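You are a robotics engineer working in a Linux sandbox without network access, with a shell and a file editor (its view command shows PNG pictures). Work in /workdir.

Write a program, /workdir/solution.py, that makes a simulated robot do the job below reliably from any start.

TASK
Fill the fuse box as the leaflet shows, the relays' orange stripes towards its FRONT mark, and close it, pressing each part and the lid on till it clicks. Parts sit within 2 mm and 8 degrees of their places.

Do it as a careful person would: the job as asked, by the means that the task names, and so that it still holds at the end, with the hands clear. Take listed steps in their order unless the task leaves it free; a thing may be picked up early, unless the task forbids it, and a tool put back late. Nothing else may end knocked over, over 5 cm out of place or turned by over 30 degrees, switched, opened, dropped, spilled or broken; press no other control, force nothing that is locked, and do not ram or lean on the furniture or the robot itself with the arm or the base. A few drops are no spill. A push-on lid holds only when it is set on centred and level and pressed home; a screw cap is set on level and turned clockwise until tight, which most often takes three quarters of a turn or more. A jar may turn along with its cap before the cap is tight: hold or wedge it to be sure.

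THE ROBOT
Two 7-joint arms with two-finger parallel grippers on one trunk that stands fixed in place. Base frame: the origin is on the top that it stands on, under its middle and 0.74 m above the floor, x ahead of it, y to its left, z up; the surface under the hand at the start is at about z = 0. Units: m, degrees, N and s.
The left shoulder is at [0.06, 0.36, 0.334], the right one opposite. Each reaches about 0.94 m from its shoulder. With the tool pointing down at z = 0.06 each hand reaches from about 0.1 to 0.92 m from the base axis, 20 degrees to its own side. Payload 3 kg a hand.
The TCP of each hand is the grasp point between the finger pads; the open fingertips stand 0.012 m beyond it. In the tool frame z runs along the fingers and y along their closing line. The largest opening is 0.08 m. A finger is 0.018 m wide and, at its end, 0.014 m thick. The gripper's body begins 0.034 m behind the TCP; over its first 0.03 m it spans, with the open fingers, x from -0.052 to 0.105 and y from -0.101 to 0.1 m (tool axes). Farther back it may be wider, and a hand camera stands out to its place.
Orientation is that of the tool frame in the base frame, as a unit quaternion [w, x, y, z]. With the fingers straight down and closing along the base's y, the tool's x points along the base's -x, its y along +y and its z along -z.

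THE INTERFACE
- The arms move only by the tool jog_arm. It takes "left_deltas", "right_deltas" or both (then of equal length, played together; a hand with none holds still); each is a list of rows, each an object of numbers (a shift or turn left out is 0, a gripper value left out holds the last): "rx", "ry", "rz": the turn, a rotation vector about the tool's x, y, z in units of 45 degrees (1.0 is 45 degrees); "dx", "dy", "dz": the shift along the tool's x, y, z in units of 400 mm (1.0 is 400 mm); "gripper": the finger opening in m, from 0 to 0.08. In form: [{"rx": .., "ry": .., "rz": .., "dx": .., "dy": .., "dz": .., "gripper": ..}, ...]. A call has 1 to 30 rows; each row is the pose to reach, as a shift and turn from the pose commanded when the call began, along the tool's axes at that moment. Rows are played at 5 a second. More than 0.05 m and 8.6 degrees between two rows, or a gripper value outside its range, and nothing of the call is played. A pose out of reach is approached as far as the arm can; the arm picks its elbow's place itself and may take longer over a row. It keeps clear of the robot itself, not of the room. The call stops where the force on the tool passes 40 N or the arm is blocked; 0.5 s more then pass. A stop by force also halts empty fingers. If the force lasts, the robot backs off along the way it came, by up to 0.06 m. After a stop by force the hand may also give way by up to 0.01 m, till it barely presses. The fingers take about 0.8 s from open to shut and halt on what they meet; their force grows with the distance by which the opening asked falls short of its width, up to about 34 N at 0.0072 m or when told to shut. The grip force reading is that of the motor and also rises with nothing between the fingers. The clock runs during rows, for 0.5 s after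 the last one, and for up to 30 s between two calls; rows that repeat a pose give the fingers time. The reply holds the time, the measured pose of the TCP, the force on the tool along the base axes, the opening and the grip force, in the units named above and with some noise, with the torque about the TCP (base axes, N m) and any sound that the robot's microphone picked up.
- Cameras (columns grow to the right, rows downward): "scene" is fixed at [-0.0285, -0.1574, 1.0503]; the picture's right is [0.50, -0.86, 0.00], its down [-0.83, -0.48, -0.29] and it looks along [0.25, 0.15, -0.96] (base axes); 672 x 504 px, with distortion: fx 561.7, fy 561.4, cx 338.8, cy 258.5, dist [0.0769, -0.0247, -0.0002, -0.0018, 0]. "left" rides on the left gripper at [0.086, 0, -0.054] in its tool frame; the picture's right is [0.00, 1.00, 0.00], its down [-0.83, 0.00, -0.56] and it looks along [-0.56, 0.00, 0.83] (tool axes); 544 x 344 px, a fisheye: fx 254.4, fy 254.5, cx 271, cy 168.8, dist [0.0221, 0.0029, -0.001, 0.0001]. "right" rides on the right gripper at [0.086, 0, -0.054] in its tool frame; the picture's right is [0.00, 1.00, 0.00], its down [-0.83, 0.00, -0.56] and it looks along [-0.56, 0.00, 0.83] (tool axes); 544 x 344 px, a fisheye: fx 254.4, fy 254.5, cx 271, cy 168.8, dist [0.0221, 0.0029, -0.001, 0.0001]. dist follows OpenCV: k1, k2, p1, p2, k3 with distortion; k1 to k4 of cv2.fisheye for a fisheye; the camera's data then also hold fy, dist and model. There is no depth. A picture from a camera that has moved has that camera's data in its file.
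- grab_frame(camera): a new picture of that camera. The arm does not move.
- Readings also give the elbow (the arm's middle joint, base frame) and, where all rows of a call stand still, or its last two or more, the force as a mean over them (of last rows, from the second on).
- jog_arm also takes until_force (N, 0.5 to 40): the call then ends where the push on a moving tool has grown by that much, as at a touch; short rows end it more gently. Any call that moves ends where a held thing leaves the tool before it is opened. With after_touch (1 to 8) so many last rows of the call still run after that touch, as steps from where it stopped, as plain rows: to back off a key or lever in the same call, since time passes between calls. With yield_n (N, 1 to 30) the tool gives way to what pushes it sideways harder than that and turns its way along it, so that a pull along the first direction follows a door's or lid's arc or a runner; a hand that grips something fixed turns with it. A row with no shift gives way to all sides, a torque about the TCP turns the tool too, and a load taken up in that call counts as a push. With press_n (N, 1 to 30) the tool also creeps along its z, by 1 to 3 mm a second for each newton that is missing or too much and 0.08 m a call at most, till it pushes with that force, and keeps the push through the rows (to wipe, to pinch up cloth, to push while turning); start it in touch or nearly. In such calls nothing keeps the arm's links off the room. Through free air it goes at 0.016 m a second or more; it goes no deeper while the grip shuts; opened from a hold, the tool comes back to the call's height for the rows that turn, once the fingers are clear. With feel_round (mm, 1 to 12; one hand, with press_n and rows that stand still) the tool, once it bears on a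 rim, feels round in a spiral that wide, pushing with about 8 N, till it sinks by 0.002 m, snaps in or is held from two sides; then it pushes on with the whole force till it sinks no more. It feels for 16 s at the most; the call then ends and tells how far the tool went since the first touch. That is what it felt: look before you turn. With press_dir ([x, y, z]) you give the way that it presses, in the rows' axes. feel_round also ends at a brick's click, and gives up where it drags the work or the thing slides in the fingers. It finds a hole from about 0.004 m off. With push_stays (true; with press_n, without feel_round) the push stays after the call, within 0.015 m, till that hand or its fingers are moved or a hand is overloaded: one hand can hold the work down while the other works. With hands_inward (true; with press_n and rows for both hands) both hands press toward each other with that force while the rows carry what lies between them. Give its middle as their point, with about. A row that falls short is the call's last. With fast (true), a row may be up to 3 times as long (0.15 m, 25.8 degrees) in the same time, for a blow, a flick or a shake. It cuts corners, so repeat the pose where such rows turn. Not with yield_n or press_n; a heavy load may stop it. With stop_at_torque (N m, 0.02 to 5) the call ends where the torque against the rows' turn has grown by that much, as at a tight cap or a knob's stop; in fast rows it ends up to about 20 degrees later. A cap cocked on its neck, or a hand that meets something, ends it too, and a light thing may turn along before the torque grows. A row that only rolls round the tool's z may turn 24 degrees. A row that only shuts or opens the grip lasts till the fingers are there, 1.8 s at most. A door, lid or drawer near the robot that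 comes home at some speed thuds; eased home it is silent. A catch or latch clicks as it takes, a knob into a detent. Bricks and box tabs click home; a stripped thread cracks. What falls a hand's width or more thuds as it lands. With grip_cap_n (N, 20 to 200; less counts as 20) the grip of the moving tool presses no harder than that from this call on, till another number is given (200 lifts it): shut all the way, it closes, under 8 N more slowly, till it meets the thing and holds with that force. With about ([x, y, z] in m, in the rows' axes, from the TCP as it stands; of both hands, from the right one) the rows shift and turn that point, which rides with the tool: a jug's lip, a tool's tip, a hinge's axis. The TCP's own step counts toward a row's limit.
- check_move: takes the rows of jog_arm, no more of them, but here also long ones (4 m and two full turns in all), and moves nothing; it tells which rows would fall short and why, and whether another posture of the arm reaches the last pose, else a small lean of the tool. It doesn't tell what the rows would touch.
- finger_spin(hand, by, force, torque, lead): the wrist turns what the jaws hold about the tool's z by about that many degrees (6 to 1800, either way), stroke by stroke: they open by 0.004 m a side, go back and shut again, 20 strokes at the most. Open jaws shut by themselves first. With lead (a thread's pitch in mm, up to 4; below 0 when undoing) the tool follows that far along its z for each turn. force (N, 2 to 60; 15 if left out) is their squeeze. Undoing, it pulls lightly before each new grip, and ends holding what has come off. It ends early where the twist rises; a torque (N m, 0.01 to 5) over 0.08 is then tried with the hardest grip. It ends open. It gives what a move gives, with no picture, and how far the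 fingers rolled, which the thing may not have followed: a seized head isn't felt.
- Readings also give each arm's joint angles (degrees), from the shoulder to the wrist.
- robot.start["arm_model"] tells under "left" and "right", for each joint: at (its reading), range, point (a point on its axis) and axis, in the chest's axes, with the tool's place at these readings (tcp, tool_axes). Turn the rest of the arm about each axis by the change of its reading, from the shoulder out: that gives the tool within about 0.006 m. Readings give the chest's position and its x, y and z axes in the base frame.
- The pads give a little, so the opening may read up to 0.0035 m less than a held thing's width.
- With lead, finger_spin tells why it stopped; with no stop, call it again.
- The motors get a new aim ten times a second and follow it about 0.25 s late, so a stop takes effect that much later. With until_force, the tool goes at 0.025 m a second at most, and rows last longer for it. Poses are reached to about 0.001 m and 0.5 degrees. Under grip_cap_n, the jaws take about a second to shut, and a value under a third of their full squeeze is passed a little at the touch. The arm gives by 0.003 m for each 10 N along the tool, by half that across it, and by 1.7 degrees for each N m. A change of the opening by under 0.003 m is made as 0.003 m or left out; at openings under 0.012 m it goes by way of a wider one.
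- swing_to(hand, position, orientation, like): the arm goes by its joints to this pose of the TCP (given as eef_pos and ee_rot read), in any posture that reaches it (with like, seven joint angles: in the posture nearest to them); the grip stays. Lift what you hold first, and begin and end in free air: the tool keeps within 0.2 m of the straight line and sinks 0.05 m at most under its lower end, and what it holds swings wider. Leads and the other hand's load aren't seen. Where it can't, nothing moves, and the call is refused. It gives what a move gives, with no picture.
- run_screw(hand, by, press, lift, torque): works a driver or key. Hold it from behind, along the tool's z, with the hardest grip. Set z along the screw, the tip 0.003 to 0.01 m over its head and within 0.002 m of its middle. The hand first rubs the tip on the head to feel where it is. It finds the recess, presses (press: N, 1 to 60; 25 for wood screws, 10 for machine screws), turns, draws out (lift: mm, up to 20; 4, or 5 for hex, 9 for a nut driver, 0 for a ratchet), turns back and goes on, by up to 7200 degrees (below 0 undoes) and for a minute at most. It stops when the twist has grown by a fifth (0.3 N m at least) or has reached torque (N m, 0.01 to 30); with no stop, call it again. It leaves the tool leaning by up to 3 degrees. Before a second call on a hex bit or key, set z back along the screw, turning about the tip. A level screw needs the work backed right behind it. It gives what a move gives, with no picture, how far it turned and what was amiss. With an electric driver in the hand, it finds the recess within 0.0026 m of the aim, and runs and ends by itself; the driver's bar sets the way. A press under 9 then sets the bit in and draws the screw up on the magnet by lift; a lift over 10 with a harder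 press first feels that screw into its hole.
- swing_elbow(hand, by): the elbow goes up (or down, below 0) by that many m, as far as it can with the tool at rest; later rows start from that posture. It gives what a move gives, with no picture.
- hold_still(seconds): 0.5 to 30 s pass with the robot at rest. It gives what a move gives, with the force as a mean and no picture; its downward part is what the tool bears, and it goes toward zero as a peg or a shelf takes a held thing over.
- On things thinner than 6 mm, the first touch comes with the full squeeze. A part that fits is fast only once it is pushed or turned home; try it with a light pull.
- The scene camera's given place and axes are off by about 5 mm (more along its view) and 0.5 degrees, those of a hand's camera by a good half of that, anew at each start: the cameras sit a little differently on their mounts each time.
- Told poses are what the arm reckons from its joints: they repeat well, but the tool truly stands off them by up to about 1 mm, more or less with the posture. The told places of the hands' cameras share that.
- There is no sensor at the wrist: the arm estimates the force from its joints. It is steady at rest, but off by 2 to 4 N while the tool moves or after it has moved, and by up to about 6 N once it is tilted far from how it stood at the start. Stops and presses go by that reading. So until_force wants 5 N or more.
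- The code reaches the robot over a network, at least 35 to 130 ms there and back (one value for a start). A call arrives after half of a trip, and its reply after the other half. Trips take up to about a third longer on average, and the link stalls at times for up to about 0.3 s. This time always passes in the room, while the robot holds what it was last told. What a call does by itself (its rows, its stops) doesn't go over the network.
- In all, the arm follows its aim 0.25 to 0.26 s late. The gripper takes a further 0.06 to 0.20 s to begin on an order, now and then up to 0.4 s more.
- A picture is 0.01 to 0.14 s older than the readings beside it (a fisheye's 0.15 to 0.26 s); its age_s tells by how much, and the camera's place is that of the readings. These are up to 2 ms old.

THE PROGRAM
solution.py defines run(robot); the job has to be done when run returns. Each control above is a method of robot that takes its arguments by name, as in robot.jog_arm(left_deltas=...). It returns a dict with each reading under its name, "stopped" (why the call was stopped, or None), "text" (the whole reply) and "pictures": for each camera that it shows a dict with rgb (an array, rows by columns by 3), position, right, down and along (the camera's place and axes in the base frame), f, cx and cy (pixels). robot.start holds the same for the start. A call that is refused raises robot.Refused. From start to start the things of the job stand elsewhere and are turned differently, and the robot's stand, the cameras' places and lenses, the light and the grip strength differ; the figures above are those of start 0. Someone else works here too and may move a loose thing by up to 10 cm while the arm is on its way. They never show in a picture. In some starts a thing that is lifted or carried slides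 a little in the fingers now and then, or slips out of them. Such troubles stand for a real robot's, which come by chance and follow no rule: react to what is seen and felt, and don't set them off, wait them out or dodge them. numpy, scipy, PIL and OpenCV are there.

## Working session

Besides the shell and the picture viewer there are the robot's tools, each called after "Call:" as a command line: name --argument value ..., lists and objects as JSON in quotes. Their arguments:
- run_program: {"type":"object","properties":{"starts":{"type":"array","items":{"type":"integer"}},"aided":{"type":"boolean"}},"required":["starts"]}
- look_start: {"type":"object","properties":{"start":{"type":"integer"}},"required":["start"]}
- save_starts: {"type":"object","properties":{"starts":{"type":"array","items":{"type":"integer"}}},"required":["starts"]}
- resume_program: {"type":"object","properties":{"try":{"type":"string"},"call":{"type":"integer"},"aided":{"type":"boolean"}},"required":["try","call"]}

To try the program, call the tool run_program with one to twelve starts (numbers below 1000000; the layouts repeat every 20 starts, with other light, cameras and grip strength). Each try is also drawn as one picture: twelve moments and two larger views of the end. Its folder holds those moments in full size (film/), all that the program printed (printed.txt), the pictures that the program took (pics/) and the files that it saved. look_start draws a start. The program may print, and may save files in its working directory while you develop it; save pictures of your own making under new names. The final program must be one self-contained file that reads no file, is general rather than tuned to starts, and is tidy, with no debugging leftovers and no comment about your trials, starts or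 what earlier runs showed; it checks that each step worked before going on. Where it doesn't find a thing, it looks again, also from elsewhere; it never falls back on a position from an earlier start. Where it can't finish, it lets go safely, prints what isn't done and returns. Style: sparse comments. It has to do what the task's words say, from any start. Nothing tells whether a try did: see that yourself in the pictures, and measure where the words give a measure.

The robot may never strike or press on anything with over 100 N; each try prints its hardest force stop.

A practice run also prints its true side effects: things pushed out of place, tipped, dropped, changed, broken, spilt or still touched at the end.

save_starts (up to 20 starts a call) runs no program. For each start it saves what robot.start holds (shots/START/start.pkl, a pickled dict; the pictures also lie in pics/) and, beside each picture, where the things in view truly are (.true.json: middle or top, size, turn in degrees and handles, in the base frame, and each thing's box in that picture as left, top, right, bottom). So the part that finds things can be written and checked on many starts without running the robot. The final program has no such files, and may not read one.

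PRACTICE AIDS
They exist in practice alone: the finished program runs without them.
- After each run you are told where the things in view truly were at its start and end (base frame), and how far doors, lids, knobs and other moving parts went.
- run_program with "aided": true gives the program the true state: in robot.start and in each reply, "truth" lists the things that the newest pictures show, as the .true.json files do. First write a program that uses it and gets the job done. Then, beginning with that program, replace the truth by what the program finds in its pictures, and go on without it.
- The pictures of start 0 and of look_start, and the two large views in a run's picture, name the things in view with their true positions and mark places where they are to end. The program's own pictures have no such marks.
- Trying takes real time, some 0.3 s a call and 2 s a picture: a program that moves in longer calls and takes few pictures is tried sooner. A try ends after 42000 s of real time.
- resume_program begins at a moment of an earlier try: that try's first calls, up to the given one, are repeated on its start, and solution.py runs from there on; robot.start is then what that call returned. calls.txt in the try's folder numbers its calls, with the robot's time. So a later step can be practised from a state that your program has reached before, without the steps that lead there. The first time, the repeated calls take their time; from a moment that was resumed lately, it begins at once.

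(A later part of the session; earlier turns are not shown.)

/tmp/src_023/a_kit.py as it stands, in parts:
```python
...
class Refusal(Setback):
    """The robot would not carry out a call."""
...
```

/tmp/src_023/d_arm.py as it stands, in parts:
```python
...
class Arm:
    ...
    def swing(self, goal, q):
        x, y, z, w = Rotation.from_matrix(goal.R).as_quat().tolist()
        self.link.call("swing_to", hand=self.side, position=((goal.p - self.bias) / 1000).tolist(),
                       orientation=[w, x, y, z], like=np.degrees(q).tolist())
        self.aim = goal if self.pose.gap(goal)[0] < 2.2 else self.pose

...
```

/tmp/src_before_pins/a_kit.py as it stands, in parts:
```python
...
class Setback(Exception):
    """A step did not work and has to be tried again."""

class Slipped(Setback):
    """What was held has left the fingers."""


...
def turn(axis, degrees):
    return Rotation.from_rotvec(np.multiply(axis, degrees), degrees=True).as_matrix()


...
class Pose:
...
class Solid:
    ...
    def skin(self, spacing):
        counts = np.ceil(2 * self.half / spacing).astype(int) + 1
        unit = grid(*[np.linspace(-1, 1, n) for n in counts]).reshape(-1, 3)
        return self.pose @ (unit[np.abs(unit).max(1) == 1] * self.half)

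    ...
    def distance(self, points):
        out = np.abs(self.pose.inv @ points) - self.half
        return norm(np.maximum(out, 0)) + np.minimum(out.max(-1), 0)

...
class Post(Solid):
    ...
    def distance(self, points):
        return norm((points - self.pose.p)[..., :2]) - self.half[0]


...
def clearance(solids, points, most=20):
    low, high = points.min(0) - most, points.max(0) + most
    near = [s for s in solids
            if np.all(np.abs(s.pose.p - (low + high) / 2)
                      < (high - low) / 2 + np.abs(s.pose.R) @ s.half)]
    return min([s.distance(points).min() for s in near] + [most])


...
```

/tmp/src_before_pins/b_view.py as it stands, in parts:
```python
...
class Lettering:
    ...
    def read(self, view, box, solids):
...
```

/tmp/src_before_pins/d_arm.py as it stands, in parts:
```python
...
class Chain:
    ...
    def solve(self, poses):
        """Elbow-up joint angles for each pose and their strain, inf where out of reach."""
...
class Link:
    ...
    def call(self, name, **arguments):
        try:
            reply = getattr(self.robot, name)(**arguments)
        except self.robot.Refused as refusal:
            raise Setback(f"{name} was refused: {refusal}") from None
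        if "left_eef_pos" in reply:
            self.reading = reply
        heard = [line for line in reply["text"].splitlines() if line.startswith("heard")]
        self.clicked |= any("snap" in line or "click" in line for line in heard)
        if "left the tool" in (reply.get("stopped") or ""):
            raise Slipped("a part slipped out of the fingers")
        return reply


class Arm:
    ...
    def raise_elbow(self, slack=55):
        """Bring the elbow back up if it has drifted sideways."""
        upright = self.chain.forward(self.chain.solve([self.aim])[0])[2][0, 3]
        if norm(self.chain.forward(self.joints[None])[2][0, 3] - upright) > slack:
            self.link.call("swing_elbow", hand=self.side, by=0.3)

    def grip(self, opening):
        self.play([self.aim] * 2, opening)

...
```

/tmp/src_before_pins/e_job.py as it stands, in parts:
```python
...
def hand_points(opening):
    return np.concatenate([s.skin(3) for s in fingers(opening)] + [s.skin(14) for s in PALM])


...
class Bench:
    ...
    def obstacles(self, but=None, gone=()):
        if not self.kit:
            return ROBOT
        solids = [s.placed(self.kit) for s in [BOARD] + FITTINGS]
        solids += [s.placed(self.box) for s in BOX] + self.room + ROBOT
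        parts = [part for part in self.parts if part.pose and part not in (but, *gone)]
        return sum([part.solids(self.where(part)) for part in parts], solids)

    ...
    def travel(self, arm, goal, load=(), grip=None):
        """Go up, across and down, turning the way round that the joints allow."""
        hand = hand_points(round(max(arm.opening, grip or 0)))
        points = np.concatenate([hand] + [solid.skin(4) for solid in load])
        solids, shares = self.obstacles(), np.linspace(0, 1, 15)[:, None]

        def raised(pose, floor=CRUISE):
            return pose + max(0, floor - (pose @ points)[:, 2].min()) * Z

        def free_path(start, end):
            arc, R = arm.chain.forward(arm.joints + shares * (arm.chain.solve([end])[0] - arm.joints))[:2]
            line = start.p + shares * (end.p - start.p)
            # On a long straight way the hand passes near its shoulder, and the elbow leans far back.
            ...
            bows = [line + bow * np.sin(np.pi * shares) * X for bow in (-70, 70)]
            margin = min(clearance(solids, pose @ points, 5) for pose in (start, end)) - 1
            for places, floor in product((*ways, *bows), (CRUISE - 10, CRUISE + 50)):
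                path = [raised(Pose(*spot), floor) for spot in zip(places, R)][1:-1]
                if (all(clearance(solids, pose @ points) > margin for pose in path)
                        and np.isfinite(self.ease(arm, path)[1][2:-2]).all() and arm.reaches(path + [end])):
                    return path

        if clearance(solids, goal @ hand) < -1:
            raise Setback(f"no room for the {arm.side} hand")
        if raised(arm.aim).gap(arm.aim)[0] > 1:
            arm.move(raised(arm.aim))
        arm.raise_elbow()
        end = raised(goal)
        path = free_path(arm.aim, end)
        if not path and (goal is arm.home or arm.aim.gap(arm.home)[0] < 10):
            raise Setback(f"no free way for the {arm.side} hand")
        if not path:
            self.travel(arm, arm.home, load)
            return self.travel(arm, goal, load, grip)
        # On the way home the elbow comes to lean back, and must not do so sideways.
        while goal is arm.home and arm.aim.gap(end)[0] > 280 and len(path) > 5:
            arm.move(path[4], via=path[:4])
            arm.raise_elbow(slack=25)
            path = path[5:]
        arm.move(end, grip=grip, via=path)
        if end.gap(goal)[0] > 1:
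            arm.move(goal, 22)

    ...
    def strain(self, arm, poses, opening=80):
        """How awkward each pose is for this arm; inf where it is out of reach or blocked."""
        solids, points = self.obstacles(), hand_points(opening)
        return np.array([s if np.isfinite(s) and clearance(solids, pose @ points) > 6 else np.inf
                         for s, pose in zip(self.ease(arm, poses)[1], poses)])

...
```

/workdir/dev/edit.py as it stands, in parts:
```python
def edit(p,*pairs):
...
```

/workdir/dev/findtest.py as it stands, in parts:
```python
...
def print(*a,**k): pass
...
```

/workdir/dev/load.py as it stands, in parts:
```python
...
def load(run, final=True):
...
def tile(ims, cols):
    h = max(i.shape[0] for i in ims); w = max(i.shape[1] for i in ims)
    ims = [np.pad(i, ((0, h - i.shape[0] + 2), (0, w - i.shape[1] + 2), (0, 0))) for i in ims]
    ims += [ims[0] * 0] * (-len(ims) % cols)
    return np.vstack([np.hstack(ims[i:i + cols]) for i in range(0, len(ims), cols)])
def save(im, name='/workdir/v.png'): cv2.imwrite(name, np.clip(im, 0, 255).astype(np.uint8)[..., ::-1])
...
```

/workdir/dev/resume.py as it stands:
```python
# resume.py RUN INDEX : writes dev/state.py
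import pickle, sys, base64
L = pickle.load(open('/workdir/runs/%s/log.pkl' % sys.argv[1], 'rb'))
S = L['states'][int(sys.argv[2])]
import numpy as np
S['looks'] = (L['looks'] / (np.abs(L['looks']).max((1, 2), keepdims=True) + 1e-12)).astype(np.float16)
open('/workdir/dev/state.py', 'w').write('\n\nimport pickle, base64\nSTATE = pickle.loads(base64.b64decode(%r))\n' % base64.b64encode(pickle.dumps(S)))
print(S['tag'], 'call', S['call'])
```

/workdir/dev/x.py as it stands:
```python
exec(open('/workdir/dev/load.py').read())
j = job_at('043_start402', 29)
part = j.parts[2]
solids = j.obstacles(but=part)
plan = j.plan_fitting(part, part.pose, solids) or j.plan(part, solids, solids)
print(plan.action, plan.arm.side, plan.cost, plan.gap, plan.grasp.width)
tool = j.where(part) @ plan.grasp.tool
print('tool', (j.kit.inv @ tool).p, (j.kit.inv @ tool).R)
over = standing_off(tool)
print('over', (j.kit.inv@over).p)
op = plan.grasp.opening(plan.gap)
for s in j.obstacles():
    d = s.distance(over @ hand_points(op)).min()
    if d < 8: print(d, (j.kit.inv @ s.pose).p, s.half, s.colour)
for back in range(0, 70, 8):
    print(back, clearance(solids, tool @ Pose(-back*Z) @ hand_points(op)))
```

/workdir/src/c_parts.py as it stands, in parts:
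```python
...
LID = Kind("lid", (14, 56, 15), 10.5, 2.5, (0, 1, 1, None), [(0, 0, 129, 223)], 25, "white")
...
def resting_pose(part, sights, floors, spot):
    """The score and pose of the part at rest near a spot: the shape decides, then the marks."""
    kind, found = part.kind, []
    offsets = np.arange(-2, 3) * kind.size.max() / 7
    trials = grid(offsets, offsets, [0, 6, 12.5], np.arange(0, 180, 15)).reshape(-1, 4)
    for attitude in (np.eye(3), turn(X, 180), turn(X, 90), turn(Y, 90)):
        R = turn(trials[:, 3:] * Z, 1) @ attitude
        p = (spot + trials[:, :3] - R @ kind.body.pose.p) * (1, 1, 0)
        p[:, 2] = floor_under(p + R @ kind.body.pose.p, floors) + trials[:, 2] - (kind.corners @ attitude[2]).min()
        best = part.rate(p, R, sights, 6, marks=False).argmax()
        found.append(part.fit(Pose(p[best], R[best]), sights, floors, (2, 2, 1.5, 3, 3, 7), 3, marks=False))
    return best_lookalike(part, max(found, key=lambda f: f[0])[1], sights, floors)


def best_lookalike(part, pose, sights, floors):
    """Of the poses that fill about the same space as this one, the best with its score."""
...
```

```bash
cd /workdir && cat >> dev/x.py <<'EOF'
arm = plan.arm
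aside = [over @ Pose(shift * X) for shift in (-55, -35, 25)]
print(j.strain(arm, aside, op))
for g in aside + [over]:
    for o in (op, 80):
        print(o, clearance(j.obstacles(), g @ hand_points(o)), [(round(s.distance(g @ hand_points(o)).min(),1), (j.kit.inv @ s.pose).p, s.half) for s in j.obstacles() if s.distance(g @ hand_points(o)).min() < 3])
print(j.link.reading['left_gripper_width'])
EOF
python dev/x.py; sed -n 574,598p runs/043_start402/log.txt | cut -c1-200; sed -n 642,647p runs/043_start402/log.txt | cut -c1-200
```

```text
aside left 3.3455217963670076 2.5 28.0
tool [134.72 134.58  40.29] [[ 0.46  0.88  0.12]
 [ 0.85 -0.47  0.23]
 [ 0.26 -0.   -0.97]]
over [129.21 124.33  83.76]
0 0.876823130811573
8 1.4236149773250588
16 3.9647477329487604
24 7.690463368267735
32 14.574853482931552
40 20
48 20
56 20
64 20
[0.01 0.03 0.13]
33 13.286124430935722 []
80 -2.500428220647308 [(np.float64(-2.5), array([42.  , 86.21, 50.5 ]), array([14. , 14. , 12.5]))]
33 20 []
80 12.476881250036268 []
33 20 []
80 20 []
33 20 []
80 20 []
0.08
  537 1166s r jog9 p[321.8 158.2 119.7] r[-0.1 -0.1  0. ] F[ 0 -1 -1] w80.0 J[ 62  24   2 121  -1  36  64]  
  538 view 84
  540 1171s r jog17 p[321.7 157.3 119.4] r[-0.3 -0.3 90. ] F[ 2 -1 -1] w80.0 J[ 45  25  18 121 -13  36 -18]  
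  541 view 85
  543 1176s r jog17 p[321.7 157.5 119.5] r[   0.2   -0.2 -180. ] F[ 0 -1 -3] w80.0 J[  30   28   33  120  -25   39 -100]  
  544 view 86
  545 1177s r swi0 p[321.7 157.5 119.7] r[   0.2   -0.2 -180. ] F[ 0 -1 -1] w80.0 J[  38   26   25  120  -18   37 -105]  
  547 1181s r jog14 p[392.5 -28.1 229.5] r[ -6.3   3.3 114.7] F[ 0  0 -1] w80.0 J[ 30  -4  16 140  -6  46 -64]  
  548 1184s r jog14 p[ 462.3 -213.   340.5] r[-5.   1.5 50.3] F[ 0  0 -2] w80.0 J[ 15 -20   7 139  -3  63 -28]  
  549 1187s r jog12 p[ 518.9 -361.7  428.7] r[ 0.1  0.1 -0.1] F[ 1 -1 -1] w80.0 J[  1 -18  -1 124   0  74   0]  
  551 1192s l jog18 p[321.8 158.2 118.4] r[  0.1   0.1 -89.7] F[1 0 0] w79.8 J[ 38  -8   0 169  -1  20 -52]  
  552 view 87
measure black cube relay  q-0.65 rough [ 5.5  8.6 -0.4] [-1.9 -1.6  1.8] fine [ 5.8  8.3 -0.3] [-2.1  0.   0.3]
find black cube relay 4 [5987] (array([145.03, 153.76,  26.  ]), array([0.47, 0.88, 0.  ]), array([ 0., -0.,  1.]))
CHECK 29 advance black cube relay call 552
PLAN black cube relay aside left 3.3
SETBACK no room for the left hand
  553 1224s l jog5 p[321.1 157.9 148.6] r[  0.3   0.1 -89.7] F[0 1 0] w79.8 J[ 38 -16   0 169   0  27 -52]  
  555 1226s l jog9 p[427.4 194.3 233.5] r[  0.    0.1 -57.7] F[0 0 0] w79.8 J[ 27 -16  -3 153  -1  44 -33]  
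  556 1230s l jog13 p[519.6 359.3 429.7] r[0.  0.2 0.2] F[0 2 1] w79.8 J[ 10 -18  -8 124  -3  75   3]  
  558 1235s r jog22 p[226.9  40.8 178.3] r[ 0.  -0.3  0.1] F[ 2  0 -1] w80.0 J[ 28  -5  40 149   5  34  64]  
  559 view 88
box 19 [-0.36 -0.03 -0.15] [ 0.47 -0.18 -0.15]
board [(270, array([-0.11, -0.03, -0.02])), (271, array([-0.11, -0.03, -0.02]))]
CHECK 30 search black cube relay call 559
CHECK 33 advance black cube relay call 606
PLAN black cube relay aside right 3.4
  608 1378s l jog9 p[446.4 216.  209. ] r[  0.5   0.1 -57.8] F[-1  0 -1] w79.8 J[ 22 -12  -2 152  -1  40 -36]  
  609 1381s l jog13 p[520.3 358.2 430.1] r[0.2 0.  0.2] F[0 1 0] w79.8 J[ 10 -18  -9 124  -3  75   3]  
SETBACK no room for the right hand
  611 1386s r jog22 p[224.1  40.  180.5] r[0.  0.2 0.1] F[ 1 -1 -1] w80.0 J[ 43  -5  25 150   4  35  65]  
```

```bash
cd /workdir && grep -h "regrip touch" runs/04[0-3]*/log.txt | sort | uniq -c | sort -k4 -n | head -40; cat > dev/x.py <<'EOF'
exec(open('/workdir/dev/load.py').read())
L, vs = load('043_start402')
save(tile([vs[i].rgb for i in (39,40,41,44)], 2))
EOF
python dev/x.py; sed -n 193,218p runs/043_start402/log.txt | cut -c1-200
```

```text
      1 regrip touch -6.7
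      1 regrip touch -4.1
      1 regrip touch -2.1
      1 regrip touch -1.9
      1 regrip touch -1.7
      3 regrip touch -1.6
      1 regrip touch -1.5
      1 regrip touch -1.4
      1 regrip touch -1.2
      1 regrip touch -1.1
      1 regrip touch -0.8
      1 regrip touch -0.7
      2 regrip touch -0.6
      2 regrip touch -0.4
      5 regrip touch -0.1
      2 regrip touch -0.0
      1 regrip touch 0.1
      1 regrip touch 0.2
      2 regrip touch 0.3
      1 regrip touch 0.5
      1 regrip touch 0.7
      1 regrip touch 1.4
      1 regrip touch 2.0
      1 regrip touch 3.3
      1 regrip touch 4.2
CHECK 8 hand_over call 203
  204 459s l jog6 p[383.6 208.   98.3] r[  -0.1   -0.  -125.9] F[0 1 0] w27.5 J[  39    0  -13  164    0   17 -101]  
  206 463s l jog16 p[480.6 105.3 370.9] r[-54.3 -46.  -78.6] F[1 1 2] w27.2 J[  42  -15  -27  140   69   63 -114]  
  207 465s r swi0 p[ 518.5 -360.9  429.1] r[-0.1 -0.1  0.1] F[ 0 -2  0] w35.0 J[  5 -18  -5 124  -2  74   1]  
  209 469s r jog17 p[482.7 -59.7 464.1] r[ 22.9 -15.8  85.5] F[ 0 -2  1] w35.0 J[ 29 -14  -1 118  25  69 -67]  
  210 471s l jog7 p[474.6  14.5 328.5] r[-54.3 -46.  -78.6] F[1 3 3] w27.2 J[  47   -6  -21  137   83   56 -120]  
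  211 473s r jog7 p[481.5  24.1 414.6] r[ 22.8 -16.4  85.5] F[-1  0  2] w35.0 J[ 33  -5   4 117  27  58 -63]  
  212 view 39
  213 475s r jog6 p[476.4 -17.9 374.4] r[ 22.8 -16.4  85.4] F[0 0 3] w35.0 J[ 31  -9   2 126  29  54 -69]  
  214 view 40
measure black cube relay  q0.27 rough [-0.8  2.7  0.5] [-0.7 -0.5  2.6] fine [-0.2  0.2  0. ] [0.2 0.2 0.6]
  215 478s r jog4 p[475.1 -10.7 360.2] r[ 22.8 -16.4  85.4] F[ 0 -1  3] w35.0 J[ 32  -7   3 127  30  52 -69]  
  216 481s r jog11 p[474.4  -4.  345.1] r[ 22.8 -16.4  85.4] F[ 0 -2  2] w35.0 J[ 32  -6   3 128  30  50 -70]  
  217 482s r jog2 p[474.7  -4.1 345.3] r[ 22.8 -16.5  85. ] F[ 2 -1  2] w26.7 J[ 32  -6   3 128  30  50 -69]  
stripe [0.28 0.33 0.58 0.29]
held [-1.38  0.    7.37] [ -0.19  -0.   180.  ]
  218 484s l jog2 p[474.1  14.6 328.7] r[-54.  -46.3 -78.1] F[1 1 3] w34.3 J[  47   -6  -20  137   83   55 -120]  
  219 485s l jog3 p[474.8  28.6 335.3] r[-53.9 -46.3 -78.1] F[0 1 3] w34.3 J[  46   -7  -21  138   81   56 -119]  
  220 487s l jog8 p[481.9 128.  381.4] r[-54.  -46.3 -78.1] F[1 2 3] w34.3 J[  38  -17  -27  140   67   65 -113]  
  222 492s l jog20 p[520.3 359.5 429.2] r[0.1 0.  0. ] F[0 1 0] w34.3 J[ 10 -18  -9 124  -3  74   2]  
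CHECK 9 regrip call 222
  224 497s r jog15 p[378.7 273.9 118.7] r[-0.1  0.1 89.8] F[ 1 -2  0] w26.7 J[ 59  43   6  87  -5  50 -24]  
  225 499s r jog7 p[379.1 273.9  66.5] r[-0.1  0.3 89.8] F[ 1 -1  0] w26.7 J[ 59  48   6  86  -6  46 -23]  
  226 503s r jog15 p[379.  274.1  48.2] r[-0.1  0.3 89.8] F[1 0 1] w26.7 J[ 59  50   5  86  -6  45 -23] stopped in row 15 (right hand): the force on the tool changed by as much as was asked; the comma
regrip touch -6.7
  227 505s r jog4 p[378.9 274.1  48.1] r[-0.1  0.3 89.8] F[1 0 0] w33.8 J[ 59  50   5  86  -6  45 -23]  
```

View /workdir/v.png

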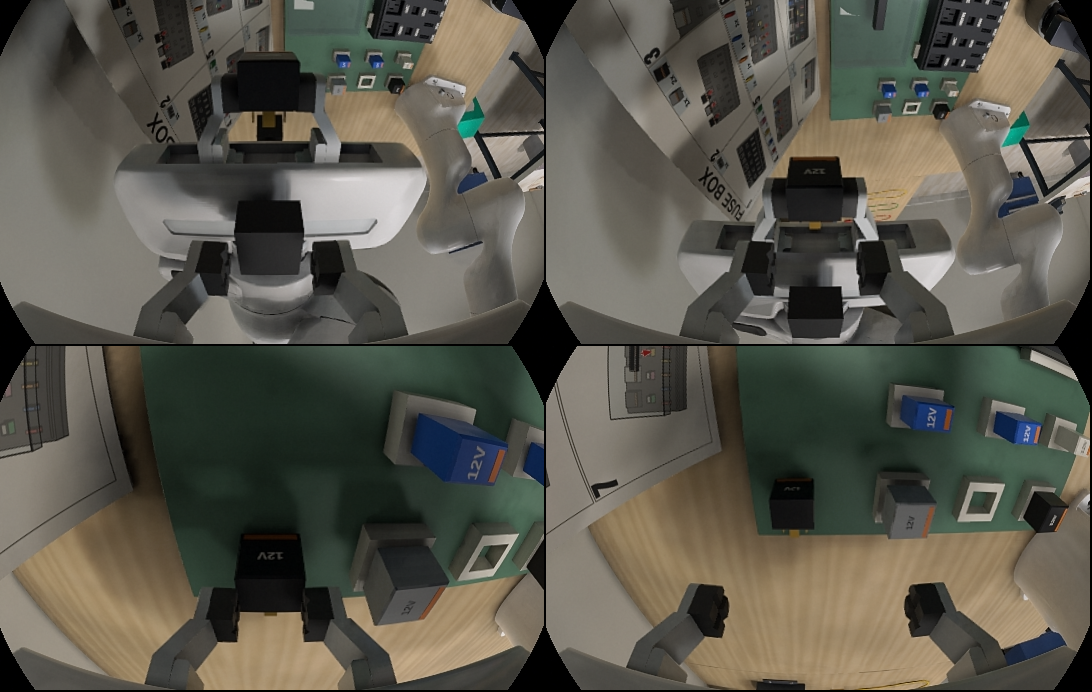

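```bash
cd /workdir && grep -l "swing_to" runs/*/calls.txt | head -20; grep -h "forearm\|upper arm\|elbow on\|blocked" runs/0[234]*/log.txt | cut -c1-210 | tail -20; grep -c "" runs/04*/log.txt
```

```text
runs/007_start8/calls.txt
runs/012_start19/calls.txt
runs/013_start100/calls.txt
runs/013_start101/calls.txt
runs/013_start103/calls.txt
runs/013_start104/calls.txt
runs/013_start105/calls.txt
runs/013_start106/calls.txt
runs/013_start107/calls.txt
runs/013_start108/calls.txt
runs/013_start109/calls.txt
runs/014_start102/calls.txt
runs/014_start110/calls.txt
runs/014_start111/calls.txt
runs/014_start112/calls.txt
runs/014_start113/calls.txt
runs/014_start114/calls.txt
runs/014_start115/calls.txt
runs/014_start116/calls.txt
runs/014_start117/calls.txt
  498 957s r jog15 p[ 474.  -136.6  371.1] r[ 36.2  44.3 -19. ] F[-1  1  0] w20.0 J[ 19   1 -10 119  46  96  20] stopped in row 13 (right hand): the arm was blocked; the commanded pose is now the measured one 
  499 958s r jog5 p[ 473.4 -136.9  371.7] r[ 36.3  44.4 -19. ] F[0 1 0] w20.0 J[ 19   1 -10 119  46  97  20] stopped in row 2 (right hand): the arm was blocked (hand on something outside); the commanded pose is
  601 1166s r jog18 p[ 494.8 -199.9  384.3] r[39.3 17.  38. ] F[-1  2  1] w20.0 J[ 28  -3 -22 116  32  94 -39] stopped in row 12 (right hand): the arm was blocked; the commanded pose is now the measured one 
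  602 1167s r jog5 p[ 493.8 -200.   384.9] r[39.4 17.3 38. ] F[-1  2  1] w20.0 J[ 28  -3 -22 116  32  94 -39] stopped in row 2 (right hand): the arm was blocked (hand on something outside); the commanded pose i
  607 1174s l jog18 p[457.5 119.1 344.3] r[-68.5  13.4 -53.2] F[-1 -1  2] w11.0 J[ 17   5  -8 121  53 100 -65] stopped in row 3 (left hand): the arm was blocked; the commanded pose is now the measured one 
  608 1175s l jog5 p[456.4 119.8 345. ] r[-68.7  13.8 -53.3] F[ 0 -2  2] w11.0 J[ 17   5  -8 121  52 100 -65] stopped in row 2 (left hand): the arm was blocked (hand on something outside); the commanded pose is
  610 1177s l jog17 p[464.1 148.1 352.6] r[-59.7  16.6 -48.3] F[1 0 5] w11.0 J[ 16   2  -9 120  46  99 -57] stopped in row 4 (left hand): the arm was blocked; the commanded pose is now the measured one 
  89 175s r jog25 p[ 419.9 -175.6  332.7] r[4.6 3.  1. ] F[-1  1 -2] w79.9 J[ 66 -31 -38 144 -15  63  38] stopped in row 18 (right hand): the arm was blocked (forearm on something outside); the commanded pose i
  541 1004s r jog30 p[ 423.3 -260.4  266.8] r[-0.8 -0.6 86.8] F[ 2 -1  0] w12.9 J[ 51 -31 -36 154 -23  53 -54] stopped in row 16 (right hand): the arm was blocked (forearm on something outside); the commanded p
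  542 1006s r jog5 p[ 422.1 -258.8  272. ] r[-0.9 -0.3 87. ] F[ 1 -1 -1] w12.9 J[ 47 -30 -32 154 -20  54 -56] stopped in row 3 (right hand): the arm was blocked (forearm on something outside); the commanded pos
  513 897s r jog12 p[ 536.5 -355.1  425.9] r[-0.6  0.1  1.5] F[2 0 0] w0.0 J[ 30 -17 -26 121  -8  75   6] stopped in row 12 (right hand): the arm was blocked (forearm on something outside); the commanded pose i
  864 1643s r jog12 p[ 544.2 -330.1  412.2] r[0.5 0.  9.1] F[ 1 -1  0] w0.0 J[ 37 -16 -30 122  -8  72   1] stopped in row 10 (right hand): the arm was blocked (forearm on something outside); the commanded pose 
  221 405s r jog10 p[ 534.1 -325.8  412.2] r[0.3 0.2 4.8] F[ 0 -1 -1] w80.0 J[ 34 -17 -27 123  -8  73   6] stopped in row 9 (right hand): the arm was blocked (forearm on something outside); the commanded pose i
  300 563s r jog10 p[ 534.3 -307.1  401.3] r[ 0.9 -0.1  7.7] F[ 2  1 -1] w80.0 J[ 44 -18 -34 124 -10  71   7] stopped in row 8 (right hand): the arm was blocked; the commanded pose is now the measured one 
  303 565s r jog6 p[ 534.4 -309.6  402.8] r[ 0.5 -0.2  7. ] F[ 2  1 -1] w80.0 J[ 43 -18 -34 124 -10  71   7] stopped in row 2 (right hand): the arm was blocked (forearm on something outside); the commanded pose
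  674 1271s r jog10 p[ 534.2 -313.5  405.6] r[1.  0.1 6.3] F[ 1  0 -1] w79.8 J[ 42 -18 -33 124  -9  72   7] stopped in row 8 (right hand): the arm was blocked; the commanded pose is now the measured one 
  677 1273s r jog6 p[ 534.1 -316.9  407.1] r[0.5 0.  5.7] F[ 0  0 -1] w79.8 J[ 42 -18 -33 124 -10  72   8] stopped in row 3 (right hand): the arm was blocked (forearm on something outside); the commanded pose i
  105 203s r jog6 p[276.3 323.8 103. ] r[ 0.   0.  -0.1] F[ 0 -1 -2] w27.2 J[ 87  47 -18  84  17  51  63] stopped in row 5 (left hand): the arm was blocked (arm near the other arm); the commanded pose is now th
  115 217s r jog2 p[ 440.2 -188.2  339.8] r[4.1 2.3 1. ] F[ 0 -1  0] w79.4 J[ 67 -30 -40 141 -16  64  37] stopped in row 2 (right hand): the arm was blocked (forearm on something outside); the commanded pose is
  487 1072s r jog10 p[ 516.2 -347.3  422.3] r[-0.3 -0.2 -0.3] F[ 0  0 -2] w35.0 J[ 53 -27 -43 125 -19  76  18] stopped in row 9 (right hand): the arm was blocked (forearm on something outside); the commanded po
runs/040_start339/log.txt:27
runs/041_start339/log.txt:87
runs/042_start359/log.txt:1221
runs/042_start368/log.txt:985
runs/042_start380/log.txt:987
runs/042_start382/log.txt:1281
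runs/043_start367/log.txt:1577
runs/043_start374/log.txt:1589
runs/043_start385/log.txt:1538
runs/043_start402/log.txt:2164
```

```bash
cd /workdir && cat dev/margins.py; cat dev/plantest.py; grep -l "forearm\|upper arm\|elbow on\|blocked" runs/0[234]*/log.txt
```

```text
exec(open('dev/load.py').read())
for run in sys.argv[1:]:
    L, vs = load(run)
    if len(L.get('states',[]))<2 or not L.get('first'): continue
    j = job_at(run, 0); j.lid.pose = LID_REST
    S=L['states'][1]; views=[v for v in vs[L['first']:] if v.entry['call']<=S['call']]
    sights=j.sights(views,None)
    rows=[]
    for kind, holder, floor in HOLDERS:
        pose = Pose((*holder.pose.p[:2], floor + kind.height)); near = nearest(sights, j.kit @ pose.p)
        true=[p.colour for p,(P,h) in zip(j.parts,S['parts']) if P and norm(P[0]-pose.p)<1]
        q={p.colour:p.quality(j.kit@pose,near) for p in j.parts if p.kind is kind}
        t=true[0] if true else None
        o=max((v,c) for c,v in q.items() if c!=t)
        rows.append((kind.name[:2],t,q.get(t),o))
    lo=sorted([r for r in rows if r[1]],key=lambda r:r[2])[:2]; hi=sorted(rows,key=lambda r:-r[3][0])[:3]
    em=[r for r in rows if not r[1]]
    print(run[-3:],'low',' '.join('%s-%s %.2f'%r[:3] for r in lo),'| wrong',' '.join('%s-%s(%.2f) as %s %.2f'%(r[0],r[1],r[2] or 0,r[3][1],r[3][0]) for r in hi),'| empty',' '.join('%s %.2f'%r[3][::-1] for r in em),flush=True)
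exec(open('/workdir/dev/load.py').read())
A=pickle.load(open('dev/layouts_all.pkl','rb')); A.update(pickle.load(open('dev/layouts.pkl','rb')))
_S=pickle.load(open('runs/033_start370/log.pkl','rb'))['states'][1]; A['x_start370']=(_S['kit'],[P for P,h in _S['parts']])
class R:
    Refused=Exception
def bench(n):
    r=[k for k in A if int(k.split('start')[1])%20==n][0]
    robot=R(); robot.start=pickle.load(open('shots/%d/start.pkl'%n,'rb'))
    b=Job(robot); kit,ps=A[r]; b.kit=b.box=Pose(*kit); b.room=[s.placed(b.kit) for s in ROOM]
    for p,P in zip(b.parts,ps):
        p.pose=Pose(*P)
        if p.pose.R[2,2]<0.9:
            p.pose=laid_flat(p.kind,p.pose,[BOARD])
    b.parts[-1].pose=Pose((155,0,52))
    return b
def desc(b,p,pl):
    if not pl: return 'NONE'
    t=b.kit@p.pose@pl.grasp.tool
    s='%s %.1f %s op%d/%d gc%.2f yaw%d tilt%d tip%.1f'%(pl.action,pl.cost,pl.arm.side[0],pl.grasp.opening(pl.gap),pl.grasp.width,pl.grasp.cost,np.degrees(np.arctan2(-t.R[1,0],-t.R[0,0])),np.degrees(np.arccos(-t.R[2,2]-1e-9)),(t@np.array([[9,0,TIP],[-9,0,TIP]]))[:,2].min())
    if pl.action in('aside','drag'): s+=' %s'%(((pl.goal@p.kind.body.pose.p)-(pl.action=='drag')*(p.pose@p.kind.body.pose.p)).round())
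    if pl.taking: s+=' w%d'%pl.taking.width
    return s
if __name__=='__main__':
  for n in map(int,sys.argv[1:]):
    b=bench(n); out=[]; T=[time.time()]
    def advance(p,pl):
        if pl.action!='fit' or pl.cost>2.5: print(n,p.name[:12],desc(b,p,pl),'%.0fs'%(time.time()-T[0]))
        else: out.append('%s%.1f'%(pl.arm.side[0],pl.cost))
        p.pose=pl.goal or p.place; p.home=pl.action in('fit','pass'); T[0]=time.time()
    b.advance=advance
    for step in (b.make_room,b.fit):
        for p in b.parts:
            try:
                for _ in range(4):
                    if step(p): break
                else: print(n,p.name,'LOOPS')
            except Setback as e: print(n,'FAIL',e); p.pose=p.place; p.home=True
    print(n,' '.join(out))
runs/023_start202/log.txt
runs/023_start205/log.txt
runs/025_start302/log.txt
runs/027_start322/log.txt
runs/030_start342/log.txt
runs/032_start336/log.txt
runs/033_start358/log.txt
runs/033_start370/log.txt
runs/034_start390/log.txt
runs/042_start382/log.txt
runs/043_start402/log.txt
```

```bash
cd /workdir && grep -n -B12 -A6 "forearm" runs/042_start382/log.txt | cut -c1-170; grep -n -B3 "swing_to" runs/014_start110/calls.txt | head -20 | cut -c1-300; ls runs/014_start110; grep -h "REFUSED" runs/01[34]*/log.txt | cut -c1-200 | sort | uniq -c | sort -rn | head
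```

```text
75-  99 186s l jog12 p[518.  361.4 429.3] r[-0.2  0.1  0.2] F[ 1 -2  0] w80.2 J[ 14 -19 -12 124  -4  75   3]  
76-  100 187s l jog2 p[519.  359.4 429.3] r[ 0.1 -0.3  0.1] F[2 0 0] w80.2 J[ 14 -19 -12 124  -4  74   4]  
77-  102 191s r jog17 p[ 357.6 -164.9  119.8] r[-0.1 -0.3 90.2] F[ 0 -2  0] w79.4 J[ 34  -5  -1 164   0  20 -57]  
78-  103 view 16
79-  105 198s r jog30 p[249.5 240.7 119.9] r[  0.4  -0.3 -90.2] F[ 1 -2  0] w79.4 J[  47   34   27  109  -22   42 -183]  
80-  106 view 17
81-  108 205s r jog30 p[249.2 241.1 119.8] r[-1.1  0.4 74.1] F[ 0 -1  1] w79.4 J[ 81  31  -9 108   6  42  -5]  
82-  109 209s r jog13 p[250.3 240.4 119.7] r[ 0.  -0.1  0.1] F[ 0 -1  0] w79.4 J[ 93  32 -22 109  17  42  62]  
83-  110 210s r jog2 p[247.3 240.8 119.7] r[ 0.  -0.1  0.1] F[ 1 -1  0] w79.4 J[ 93  32 -22 109  17  42  62]  
84-  111 view 18
85-  113 213s r jog12 p[343.5  25.1 230.1] r[3.1 4.5 0.1] F[0 0 0] w79.4 J[ 82  -4 -30 139   5  45  49]  
86-  114 216s r jog12 p[ 439.6 -187.9  340.1] r[4.1 2.5 0.8] F[0 0 0] w79.4 J[ 67 -30 -40 141 -16  64  37]  
87:  115 217s r jog2 p[ 440.2 -188.2  339.8] r[4.1 2.3 1. ] F[ 0 -1  0] w79.4 J[ 67 -30 -40 141 -16  64  37] stopped in row 2 (right hand): the arm was blocked (forearm o
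88-  116 219s r swi0 p[ 440.3 -188.5  340.2] r[4.2 2.3 1. ] F[0 0 0] w79.4 J[ 44 -24 -20 141  -4  62  27]  
89-  118 225s r jog30 p[248.3 240.3 120.2] r[   0.4   -0.  -179.9] F[ 1 -2  1] w79.4 J[  67   30    6  110   -5   40 -104]  
90-  119 view 19
91-find pink cartridge fuse 11 [3732] (array([ 106.39, -160.16,   18.  ]), array([-0.06, -1.  ,  0.  ]), array([-0.,  0., -1.]))
92-find red blade fuse 11 [2759] (array([  71.55, -179.14,   14.5 ]), array([ 0.68, -0.73,  0.  ]), array([ 0.73,  0.68, -0.  ]))
93-CHECK 1 advance red blade fuse call 119
15-15 30.7 s jog_arm
16-16 30.8 s grab_frame
17-17 31.8 s jog_arm
18:18 34.8 s swing_to
calls.txt
film
film.png
log.pkl
log.txt
pics
printed.txt
solution.py
```

```bash
cd /workdir && grep -n -B25 -A8 "swing_to" runs/014_start110/solution.py | head -80; grep -h " swi" runs/014_*/log.txt | cut -c1-220 | head -30; grep -h " swi" runs/01[2-4]_*/log.txt | grep -i "stop" | cut -c1-250 | head; grep -l swing_to runs/*/calls.txt | tail -5
```

```text
412-        adrift = (off > 2.2 or skew > 1.2) and norm(self.force) < 5
413-        self.aim = self.pose if reply["stopped"] or adrift else poses[-1]
414-        return bool(reply["stopped"])
415-
416-    def line(self, goal, pace, start=None):
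417-        start = start or self.aim
418-        length, angle = start.gap(goal)
419-        count = int(max(length / pace, angle / 7)) + 1
420-        shares = np.linspace(0, 1, count + 1)[1:]
421-        if length > 40 or angle > 15:
422-            shares = np.r_[0.3 / count, np.linspace(0, 1, count + 2)[1:-1], 1 - 0.2 / count, 1]
423-        return [start.towards(goal, share) for share in shares]
424-
425-    def move(self, goal, pace=35, grip=None):
426-        """Go straight through free air."""
427-        poses = self.line(goal, pace) + [goal]
428-        for first in range(0, len(poses), 30):
429-            if self.play(poses[first:first + 30], grip):
430-                raise Setback(f"the {self.side} hand was stopped on its way")
431-        off, skew = self.pose.gap(goal)
432-        if off > 4 or skew > 2:
433-            raise Setback(f"the {self.side} hand fell short")
434-
435-    def swing(self, goal, q):
436-        x, y, z, w = Rotation.from_matrix(goal.R).as_quat().tolist()
437:        self.link.call("swing_to", hand=self.side, position=((goal.p - self.bias) / 1000).tolist(),
438-                       orientation=[w, x, y, z], like=np.degrees(q).tolist())
439-        self.aim = goal if self.pose.gap(goal)[0] < 2.2 else self.pose
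440-        self.move(goal)
441-
442-    def reaches(self, goal):
443-        rows = self.rows([self.aim.towards(goal, share) for share in (0.5, 1)])
444-        return "fall short" not in self.link.call("check_move", **{self.side + "_deltas": rows})["text"]
445-
  18 34s r swi0 p[197.9  83.4 138.4] r[ -0.2  -0.2 164.9] F[2 0 1] w79.9 J[ 72   6   1 144   0  29 -92]  
  31 60s l swi0 p[241.  -14.7 137.9] r[ 0.   0.1 -0.2] F[-1  0  2] w79.9 J[ 57   0   7 153   0  27  64]  
  49 93s l swi0 p[ 356.  -164.8  137.9] r[  -0.2   -0.2 -179.9] F[1 0 1] w79.9 J[  58   24    3  116   -2   40 -118]  
  18 35s r swi0 p[301.9 132.9 138.2] r[  0.3   0.2 164.6] F[0 0 0] w79.9 J[  65   17   -1  128    1   35 -101]  
  18 34s r swi0 p[304.6  37.9 138.8] r[  0.    0.  164.9] F[-1  1  1] w79.5 J[  58    6    1  144    0   30 -106]  
  35 66s l swi0 p[301.2 -54.5 138.3] r[  -0.2   -0.3 -164.9] F[-1 -1 -1] w79.9 J[  59    8    1  142    0   30 -105]  
  45 85s l swi0 p[ 315.6 -225.   138. ] r[-0.1 -0.3 90. ] F[-2  0  0] w79.9 J[  51   31   16  107  -12   44 -196]  
  59 108s l swi0 p[429.  359.2 519.6] r[ 0.1 -0.1 -0.3] F[ 0 -1 -2] w79.9 J[  0 -33   0 123   0  90   0]  
  18 33s r swi0 p[299.7  34.2 138.3] r[  0.    0.  165.3] F[ 1 -2 -1] w80.0 J[  56    6    3  145   -1   29 -106]  
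  35 66s l swi0 p[300.9 -55.4 137.9] r[  -0.     0.2 -164.9] F[0 1 0] w79.8 J[  61    8   -1  141    0   30 -105]  
  45 85s l swi0 p[ 316.3 -225.6  137.9] r[ 0.3 -0.1 90.2] F[ 1  2 -2] w79.8 J[  51   31   17  107  -12   44 -196]  
  57 104s l swi0 p[429.  360.1 519.8] r[-0.3  0.   0.2] F[0 1 0] w79.8 J[  0 -33   0 123   0  90   0]  
  18 33s r swi0 p[250.3  32.8 138.7] r[ -0.2   0.  165.2] F[ 0 -2  0] w80.0 J[  59    2    5  150   -1   28 -100]  
  31 57s l swi0 p[290.6 -64.4 138.6] r[-0.2  0.1  0. ] F[1 1 1] w80.0 J[ 59   9   2 141   0  30  62]  
  45 84s l swi0 p[ 265.3 -225.2  138.2] r[-0.3 -0.1 90. ] F[1 1 2] w80.0 J[  56   28   15  112  -11   42 -192]  
  57 105s l swi0 p[ 405.  -214.8  138.3] r[  0.2  -0.4 179.7] F[0 0 1] w80.0 J[  57   34    2   99   -2   47 -120]  
  63 112s l swi0 p[429.3 360.  519.1] r[-0.2 -0.1  0.1] F[2 0 1] w80.0 J[  1 -33  -1 123   0  90   1]  
  69 123s r swi0 p[298.3 191.1 138.4] r[ -0.3   0.1 -90.2] F[0 0 1] w80.0 J[  51   25   16  116  -10   40 -196]  
  75 134s r swi0 p[298.5 190.6 138.3] r[ 0.1  0.1 -0.1] F[-1 -2  1] w80.0 J[ 67  24  -1 116   1  40  66]  
  20 39s r swi0 p[ 430.2 -360.2  519.6] r[ 0.  -0.2 -0.1] F[1 1 0] w80.0 J[  0 -33   0 123   0  90   0]  
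  34 62s l swi0 p[ 300.4 -104.5  138.8] r[  -0.3    0.2 -164.8] F[ 1  1 -1] w80.0 J[  63   14   -1  133    1   34 -103]  
  44 82s l swi0 p[ 315.9 -276.1  138.5] r[ 0.   0.  90.2] F[0 0 0] w80.0 J[  55   38   16   94  -13   49 -194]  
  18 34s r swi0 p[248.3  35.2 138.5] r[  0.3   0.  164.9] F[ 0 -1  2] w79.6 J[  56    3    9  150    0   28 -100]  
  31 58s l swi0 p[290.9 -65.2 138.7] r[0.  0.  0.1] F[1 1 0] w80.0 J[ 62   9   0 141   0  31  62]  
  45 86s l swi0 p[ 265.5 -225.   138.7] r[-0.1 -0.3 89.8] F[-1  0 -1] w80.0 J[  56   28   16  112  -11   42 -192]  
  57 107s l swi0 p[ 406.2 -215.4  138.2] r[  0.   -0.4 179.8] F[-1 -1 -1] w80.0 J[  57   35    3   98   -2   47 -120]  
  63 115s l swi0 p[429.6 359.5 519.6] r[-0.2  0.1  0.2] F[-1 -1  0] w80.0 J[  0 -33   0 123   0  90   0]  
  69 126s r swi0 p[297.2 190.3 138.2] r[  0.1  -0.3 -89.8] F[2 1 0] w79.6 J[  51   25   16  116  -11   40 -196]  
  75 137s r swi0 p[297.7 189.8 137.8] r[0. 0. 0.] F[ 0  0 -1] w79.6 J[ 66  24   0 117   0  39  67]  
  18 35s r swi0 p[305.3  81.2 138.8] r[  0.    0.  164.9] F[1 0 1] w79.9 J[  61   11    0  137    0   32 -104]  
runs/020_start104/calls.txt
runs/020_start114/calls.txt
runs/021_start114/calls.txt
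runs/023_start205/calls.txt
runs/023_start209/calls.txt
```

```bash
cd /workdir && grep -h "swing_to" runs/0[12]*/log.txt runs/0[12]*/printed.txt | cut -c1-260 | sort | uniq -c | sort -rn | head; grep -h " swi" runs/01[5-9]_*/log.txt runs/02[0-3]_*/log.txt | grep -i "stop" | cut -c1-250 | head; grep -n -B25 -A8 "swing_to" runs/023_start205/solution.py | grep -n "swing" ; grep -n -B22 -A6 "\.swing(" runs/023_start205/solution.py; grep -n -B3 -A3 swing_to runs/023_start205/calls.txt | head -30
```

```text
      4   REFUSED swing_to was refused: it found no way there; nothing moved
      2 SETBACK swing_to was refused: it found no way there; nothing moved
  682 1019s r swi0 p[454.4 210.3 287.5] r[ 97.7 -43.5 105.1] F[3 2 1] w3.8 J[  31   40    8   88   79   91 -131] stopped (right hand): the arm was blocked (hand on something outside); the commanded pose is now the measured  
24:834-    def swing(self, goal, q):
26:836:        self.link.call("swing_to", hand=self.side, position=((goal.p - self.bias) / 1000).tolist(),
932-        def straight(floor, long_way):
933-            start, end = raised(arm.aim, floor), raised(goal, floor)
934-            spin = turn_of(start.R.T @ end.R)
935-            spin -= long_way * 360 * spin / max(norm(spin), 1)
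936-            path = [Pose(start.towards(end, share).p, start.R @ turn(spin, share)) for share in shares]
937-            q, strain = chain.solve(path, posture)
938-            if (np.abs(q[0] - arm.joints).max() < 1 and np.abs(np.diff(q, axis=0)).max() < 0.6
939-                    and strain[1:].max() < max(strain[0], strain[-1]) + 0.5
940-                    and clear(path[1:], q[1:]) and arm.reaches(path)):
941-                for pose in path[::7 if long_way else 14]:
942-                    arm.go(pose, grip if pose is not path[0] else None)
943-                return True
944-
945-        def by_joints(ahead):
946-            start, end = (raised(pose, CRUISE + 50 + ahead / 2) + ahead * (pose.p[0] < 350) * X
947-                          for pose in (arm.aim, goal))
948-            (q,), (strain,) = chain.solve([end], posture)
949-            if np.isfinite(strain) and clearance(solids, start @ points) > 4 and arm.reaches([start]):
950-                arm.go(start)
951-                path = arm.joints + shares[1:, None] * (q - arm.joints)
952-                if clear(map(Pose, *chain.forward(path)[:2]), path):
953-                    with suppress(Refusal):
954:                        arm.swing(end, q)
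955-                        return True
956-
957-        arm.go(raised(arm.aim, CRUISE))
958-        if not (any(straight(CRUISE + more, long_way) for more in (0, 50) for long_way in (False, True))
959-                or any(map(by_joints, (0, 50, 100)))):
960-            raise Setback(f"no free way for the {arm.side} hand")
51-51 76.4 s check_move
52-52 76.5 s check_move
53-53 77.4 s jog_arm
54:54 84.4 s swing_to
55-55 85.4 s jog_arm
56-56 85.8 s grab_frame
57-57 85.9 s check_move
--
81-81 128.7 s check_move
82-82 128.8 s check_move
83-83 129.8 s jog_arm
84:84 136.4 s swing_to
85-85 137.4 s jog_arm
86-86 137.9 s grab_frame
87-87 138.0 s check_move
--
458-458 669.2 s check_move
459-459 670.2 s jog_arm
460-460 671.1 s jog_arm
461:461 674.4 s swing_to
462-462 674.5 s check_move
463-463 678.4 s jog_arm
464-464 678.9 s grab_frame
--
542-542 807.8 s check_move
543-543 807.9 s check_move
544-544 808.8 s jog_arm
545:545 813.6 s swing_to
546-546 815.3 s jog_arm
547-547 815.8 s grab_frame
```

```bash
cd /workdir && cat > dev/e1.py <<'EOF'
exec(open('/workdir/dev/edit.py').read())
edit('src/c_parts.py',
 ("    for attitude in (np.eye(3), turn(X, 180), turn(X, 90), turn(Y, 90)):\n",
  "    for attitude in [np.eye(3)] + [turn(X, 180), turn(X, 90), turn(Y, 90)] * (kind is not LID):\n"),
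 ("    return best_lookalike(part, max(found, key=lambda f: f[0])[1], sights, floors)\n",
  "    return found[0] if kind is LID else best_lookalike(part, max(found, key=lambda f: f[0])[1], sights, floors)\n"))
edit('src/d_arm.py',
 ("    def grip(self, opening):\n",
  '''    def swing(self, goal):
        """Go by the joints, into the elbow-up posture; tells whether a way was found."""
        *xyz, w = Rotation.from_matrix(goal.R).as_quat().tolist()
        with suppress(Refusal):
            self.link.call("swing_to", hand=self.side, position=((goal.p - self.bias) / 1000).tolist(),
                           orientation=[w, *xyz], like=np.degrees(self.chain.solve([goal])[0][0]).tolist())
            self.aim = self.pose
            return True

    def grip(self, opening):
'''),
 ('raise Setback(f"{name} was refused', 'raise Refusal(f"{name} was refused'))
edit('src/a_kit.py',
 ('class Slipped(Setback):', 'class Refusal(Setback):\n    """The robot has turned a call down."""\n\n\nclass Slipped(Setback):'))
edit('src/e_job.py',
 ("        if clearance(solids, goal @ hand) < -1:\n", "        if clearance(solids, goal @ hand_points(round(arm.opening if grip is None else grip))) < -1:\n"),
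 ("""        hand = hand_points(round(max(arm.opening, grip or 0)))
        points = np.concatenate([hand] + [solid.skin(4) for solid in load])
""", """        points = np.concatenate([hand_points(round(max(arm.opening, grip or 0)))] + [s.skin(4) for s in load])
"""),
 ("""            arm.raise_elbow(slack=25)
            path = path[5:]
""", """            path = [] if arm.swing(end) else path[5:]
            arm.raise_elbow(slack=25)
"""))
EOF
python dev/e1.py; grep -n "lid" runs/043_start374/log.txt | cut -c1-220
```

```text
251:slide 1.5
292:slide -1.2
329:slide 0.8
410:slide -0.8
495:slide -0.1
530:slide -1.1
569:slide -1.6
605:slide -0.8
640:slide -1.1
716:slide -0.5
799:slide -0.3
834:slide -0.4
965:slide -0.9
1086:slide 0.1
1128:slide 0.1
1167:slide 0.2
1207:slide 0.9
1372:slide 3.2
1471:slide -0.3
1486:CHECK 75 advance black lid call 1273
1487:PLAN black lid fit left 0.8
1495:measure black lid flat q0.84 rough [ 0.4  1.  -0. ] [-0.   0.  -0.1] fine [ 0.2 -0.  -0. ] [0.  0.  0.4]
1505:TESTDROP black lid 110 [ 46.  -1. 116.]
1507:SETBACK test drop of the black lid
1513:CHECK 76 search black lid call 1294
1525:measure black lid  q-0.83 rough [5.6 5.4 1.7] [-1.4 -1.1  2.7] fine [4.4 5.  2.4] [ 0.2 -0.5 -0.3]
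1526:find black lid 4 [6333] (array([95.75, -0.33, 56.81]), array([-0.11, -0.01, -0.99]), array([ 0.99, -0.  , -0.11]))
1527:CHECK 77 advance black lid call 1310
1528:PLAN black lid pass right 1.6
1535:measure black lid  q0.88 rough [-2.9  2.  -0.5] [-0.1  0.9 -0.3] fine [-2.7  1.  -1. ] [0.3 0.4 0.2]
1552:measure black lid  q0.77 rough [-1.8 -2.3 -0.2] [-2.6 -0.3  3.1] fine [-0.7 -2.1 -0.2] [ 0.  -0.5  0.6]
1560:SETBACK the fingers met something beside the black lid
1581:GAVE UP the black lid could not be fitted (no room for the right hand)
```

```bash
cd /workdir && cat > dev/e1.py <<'EOF'
exec(open('/workdir/dev/edit.py').read())
edit('src/d_arm.py',
 (("    def swing(self, goal):", "    def grip(self, opening):"),
  '''    def swing(self, goal):
        """Go by the joints, into the elbow-up posture; tells whether a way was found."""
        *xyz, w = Rotation.from_matrix(goal.R).as_quat().tolist()
        try:
            reply = self.link.call("swing_to", hand=self.side, position=((goal.p - self.bias) / 1000).tolist(),
                                   orientation=[w, *xyz], like=np.degrees(self.chain.solve([goal])[0][0]).tolist())
        except Refusal:
            return False
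        self.aim = self.pose
        if reply["stopped"]:
            raise Setback(f"the {self.side} hand was stopped on its way")
        return True

'''))
EOF
python dev/e1.py; python dev/resume.py 043_start374 76 && ./build.sh dev/state.py && echo built; tail -3 runs/043_start374/calls.txt; sed -n 1292,1297p runs/043_start374/calls.txt; grep -c REFUSED runs/043_start374/log.txt
```

```text
search black lid call 1294
built
1359 2490.0 s jog_arm
1360 2490.1 s check_move
1361 2491.0 s jog_arm
1292 2353.0 s check_move
1293 2356.9 s jog_arm
1294 2357.4 s grab_frame
1295 2359.3 s check_move
1296 2363.2 s jog_arm
1297 2363.7 s grab_frame
1
```

Call:
resume_program --try "043_start374" --call 1294 --aided true

```text
start 374: the program ran to its end; ended at 2576 s after 134 calls; force stops 3, the hardest at 45 N; side effects: none; picture: runs/044_start374/film.png
truly, at the start (base frame, m): black cube relay middle [0.347, 0.175, 0.031], turned -90.0 degrees; grey cube relay middle [0.417, 0.175, 0.031], turned -90.0 degrees; black cube relay middle [0.277, 0.175, 0.031], turned -90.0 degrees; blue micro relay middle [0.417, 0.108, 0.031], turned -90.0 degrees; white micro relay middle [0.277, 0.108, 0.031], turned -90.0 degrees; blue micro relay middle [0.347, 0.108, 0.031], turned -90.0 degrees; green cartridge fuse middle [0.482, -0.242, 0.023], turned -90.0 degrees; pink cartridge fuse middle [0.432, -0.22, 0.023], turned -90.0 degrees; yellow cartridge fuse middle [0.482, -0.288, 0.023], turned -90.0 degrees; blue cartridge fuse middle [0.432, -0.31, 0.023], turned -90.0 degrees; red cartridge fuse middle [0.432, -0.265, 0.023], turned -90.0 degrees; red blade fuse middle [0.352, -0.248, 0.023], turned -90.0 degrees; blue blade fuse middle [0.277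, -0.284, 0.023], turned -90.0 degrees; orange blade fuse middle [0.352, -0.32, 0.023], turned -90.0 degrees; yellow blade fuse middle [0.277, -0.212, 0.023], turned -90.0 degrees; red blade fuse middle [0.277, -0.32, 0.023], turned -90.0 degrees
truly, at the end (base frame, m): black cube relay middle [0.348, -0.063, 0.045], turned -90.0 degrees; grey cube relay middle [0.348, -0.019, 0.045], turned -90.0 degrees; black cube relay middle [0.348, 0.025, 0.045], turned -90.0 degrees; blue micro relay middle [0.348, -0.155, 0.045], turned -90.0 degrees; white micro relay middle [0.348, -0.127, 0.045], turned -90.0 degrees; blue micro relay middle [0.348, -0.099, 0.045], turned -90.0 degrees; green cartridge fuse middle [0.307, 0.026, 0.052], turned -90.0 degrees; pink cartridge fuse middle [0.307, -0.018, 0.052], turned -90.0 degrees; yellow cartridge fuse middle [0.307, -0.061, 0.052], turned -90.0 degrees; blue cartridge fuse middle [0.307, -0.104, 0.052], turned -91.0 degrees; red blade fuse middle [0.269, 0.034, 0.049], turned -90.0 degrees; blue blade fuse middle [0.269, 0.007, 0.049], turned -90.0 degrees; orange blade fuse middle [0.269, -0.02, 0.049], turned -90.0 degrees; yellow blade fuse middle [0.269, -0.047, 0.049], turned -90.0 degrees; red blade fuse middle [0.269, -0.074, 0.049], turned -90.0 degrees; green blade fuse middle [0.269, -0.101, 0.049], turned -90.0 degrees
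SETBACK the black lid is not where it was seen
SETBACK the fingers met something beside the black lid
SETBACK the fingers met something beside the black lid
LID [] [306.43 -61.69   0.  ]
real 182 cpu 17 views 24
```

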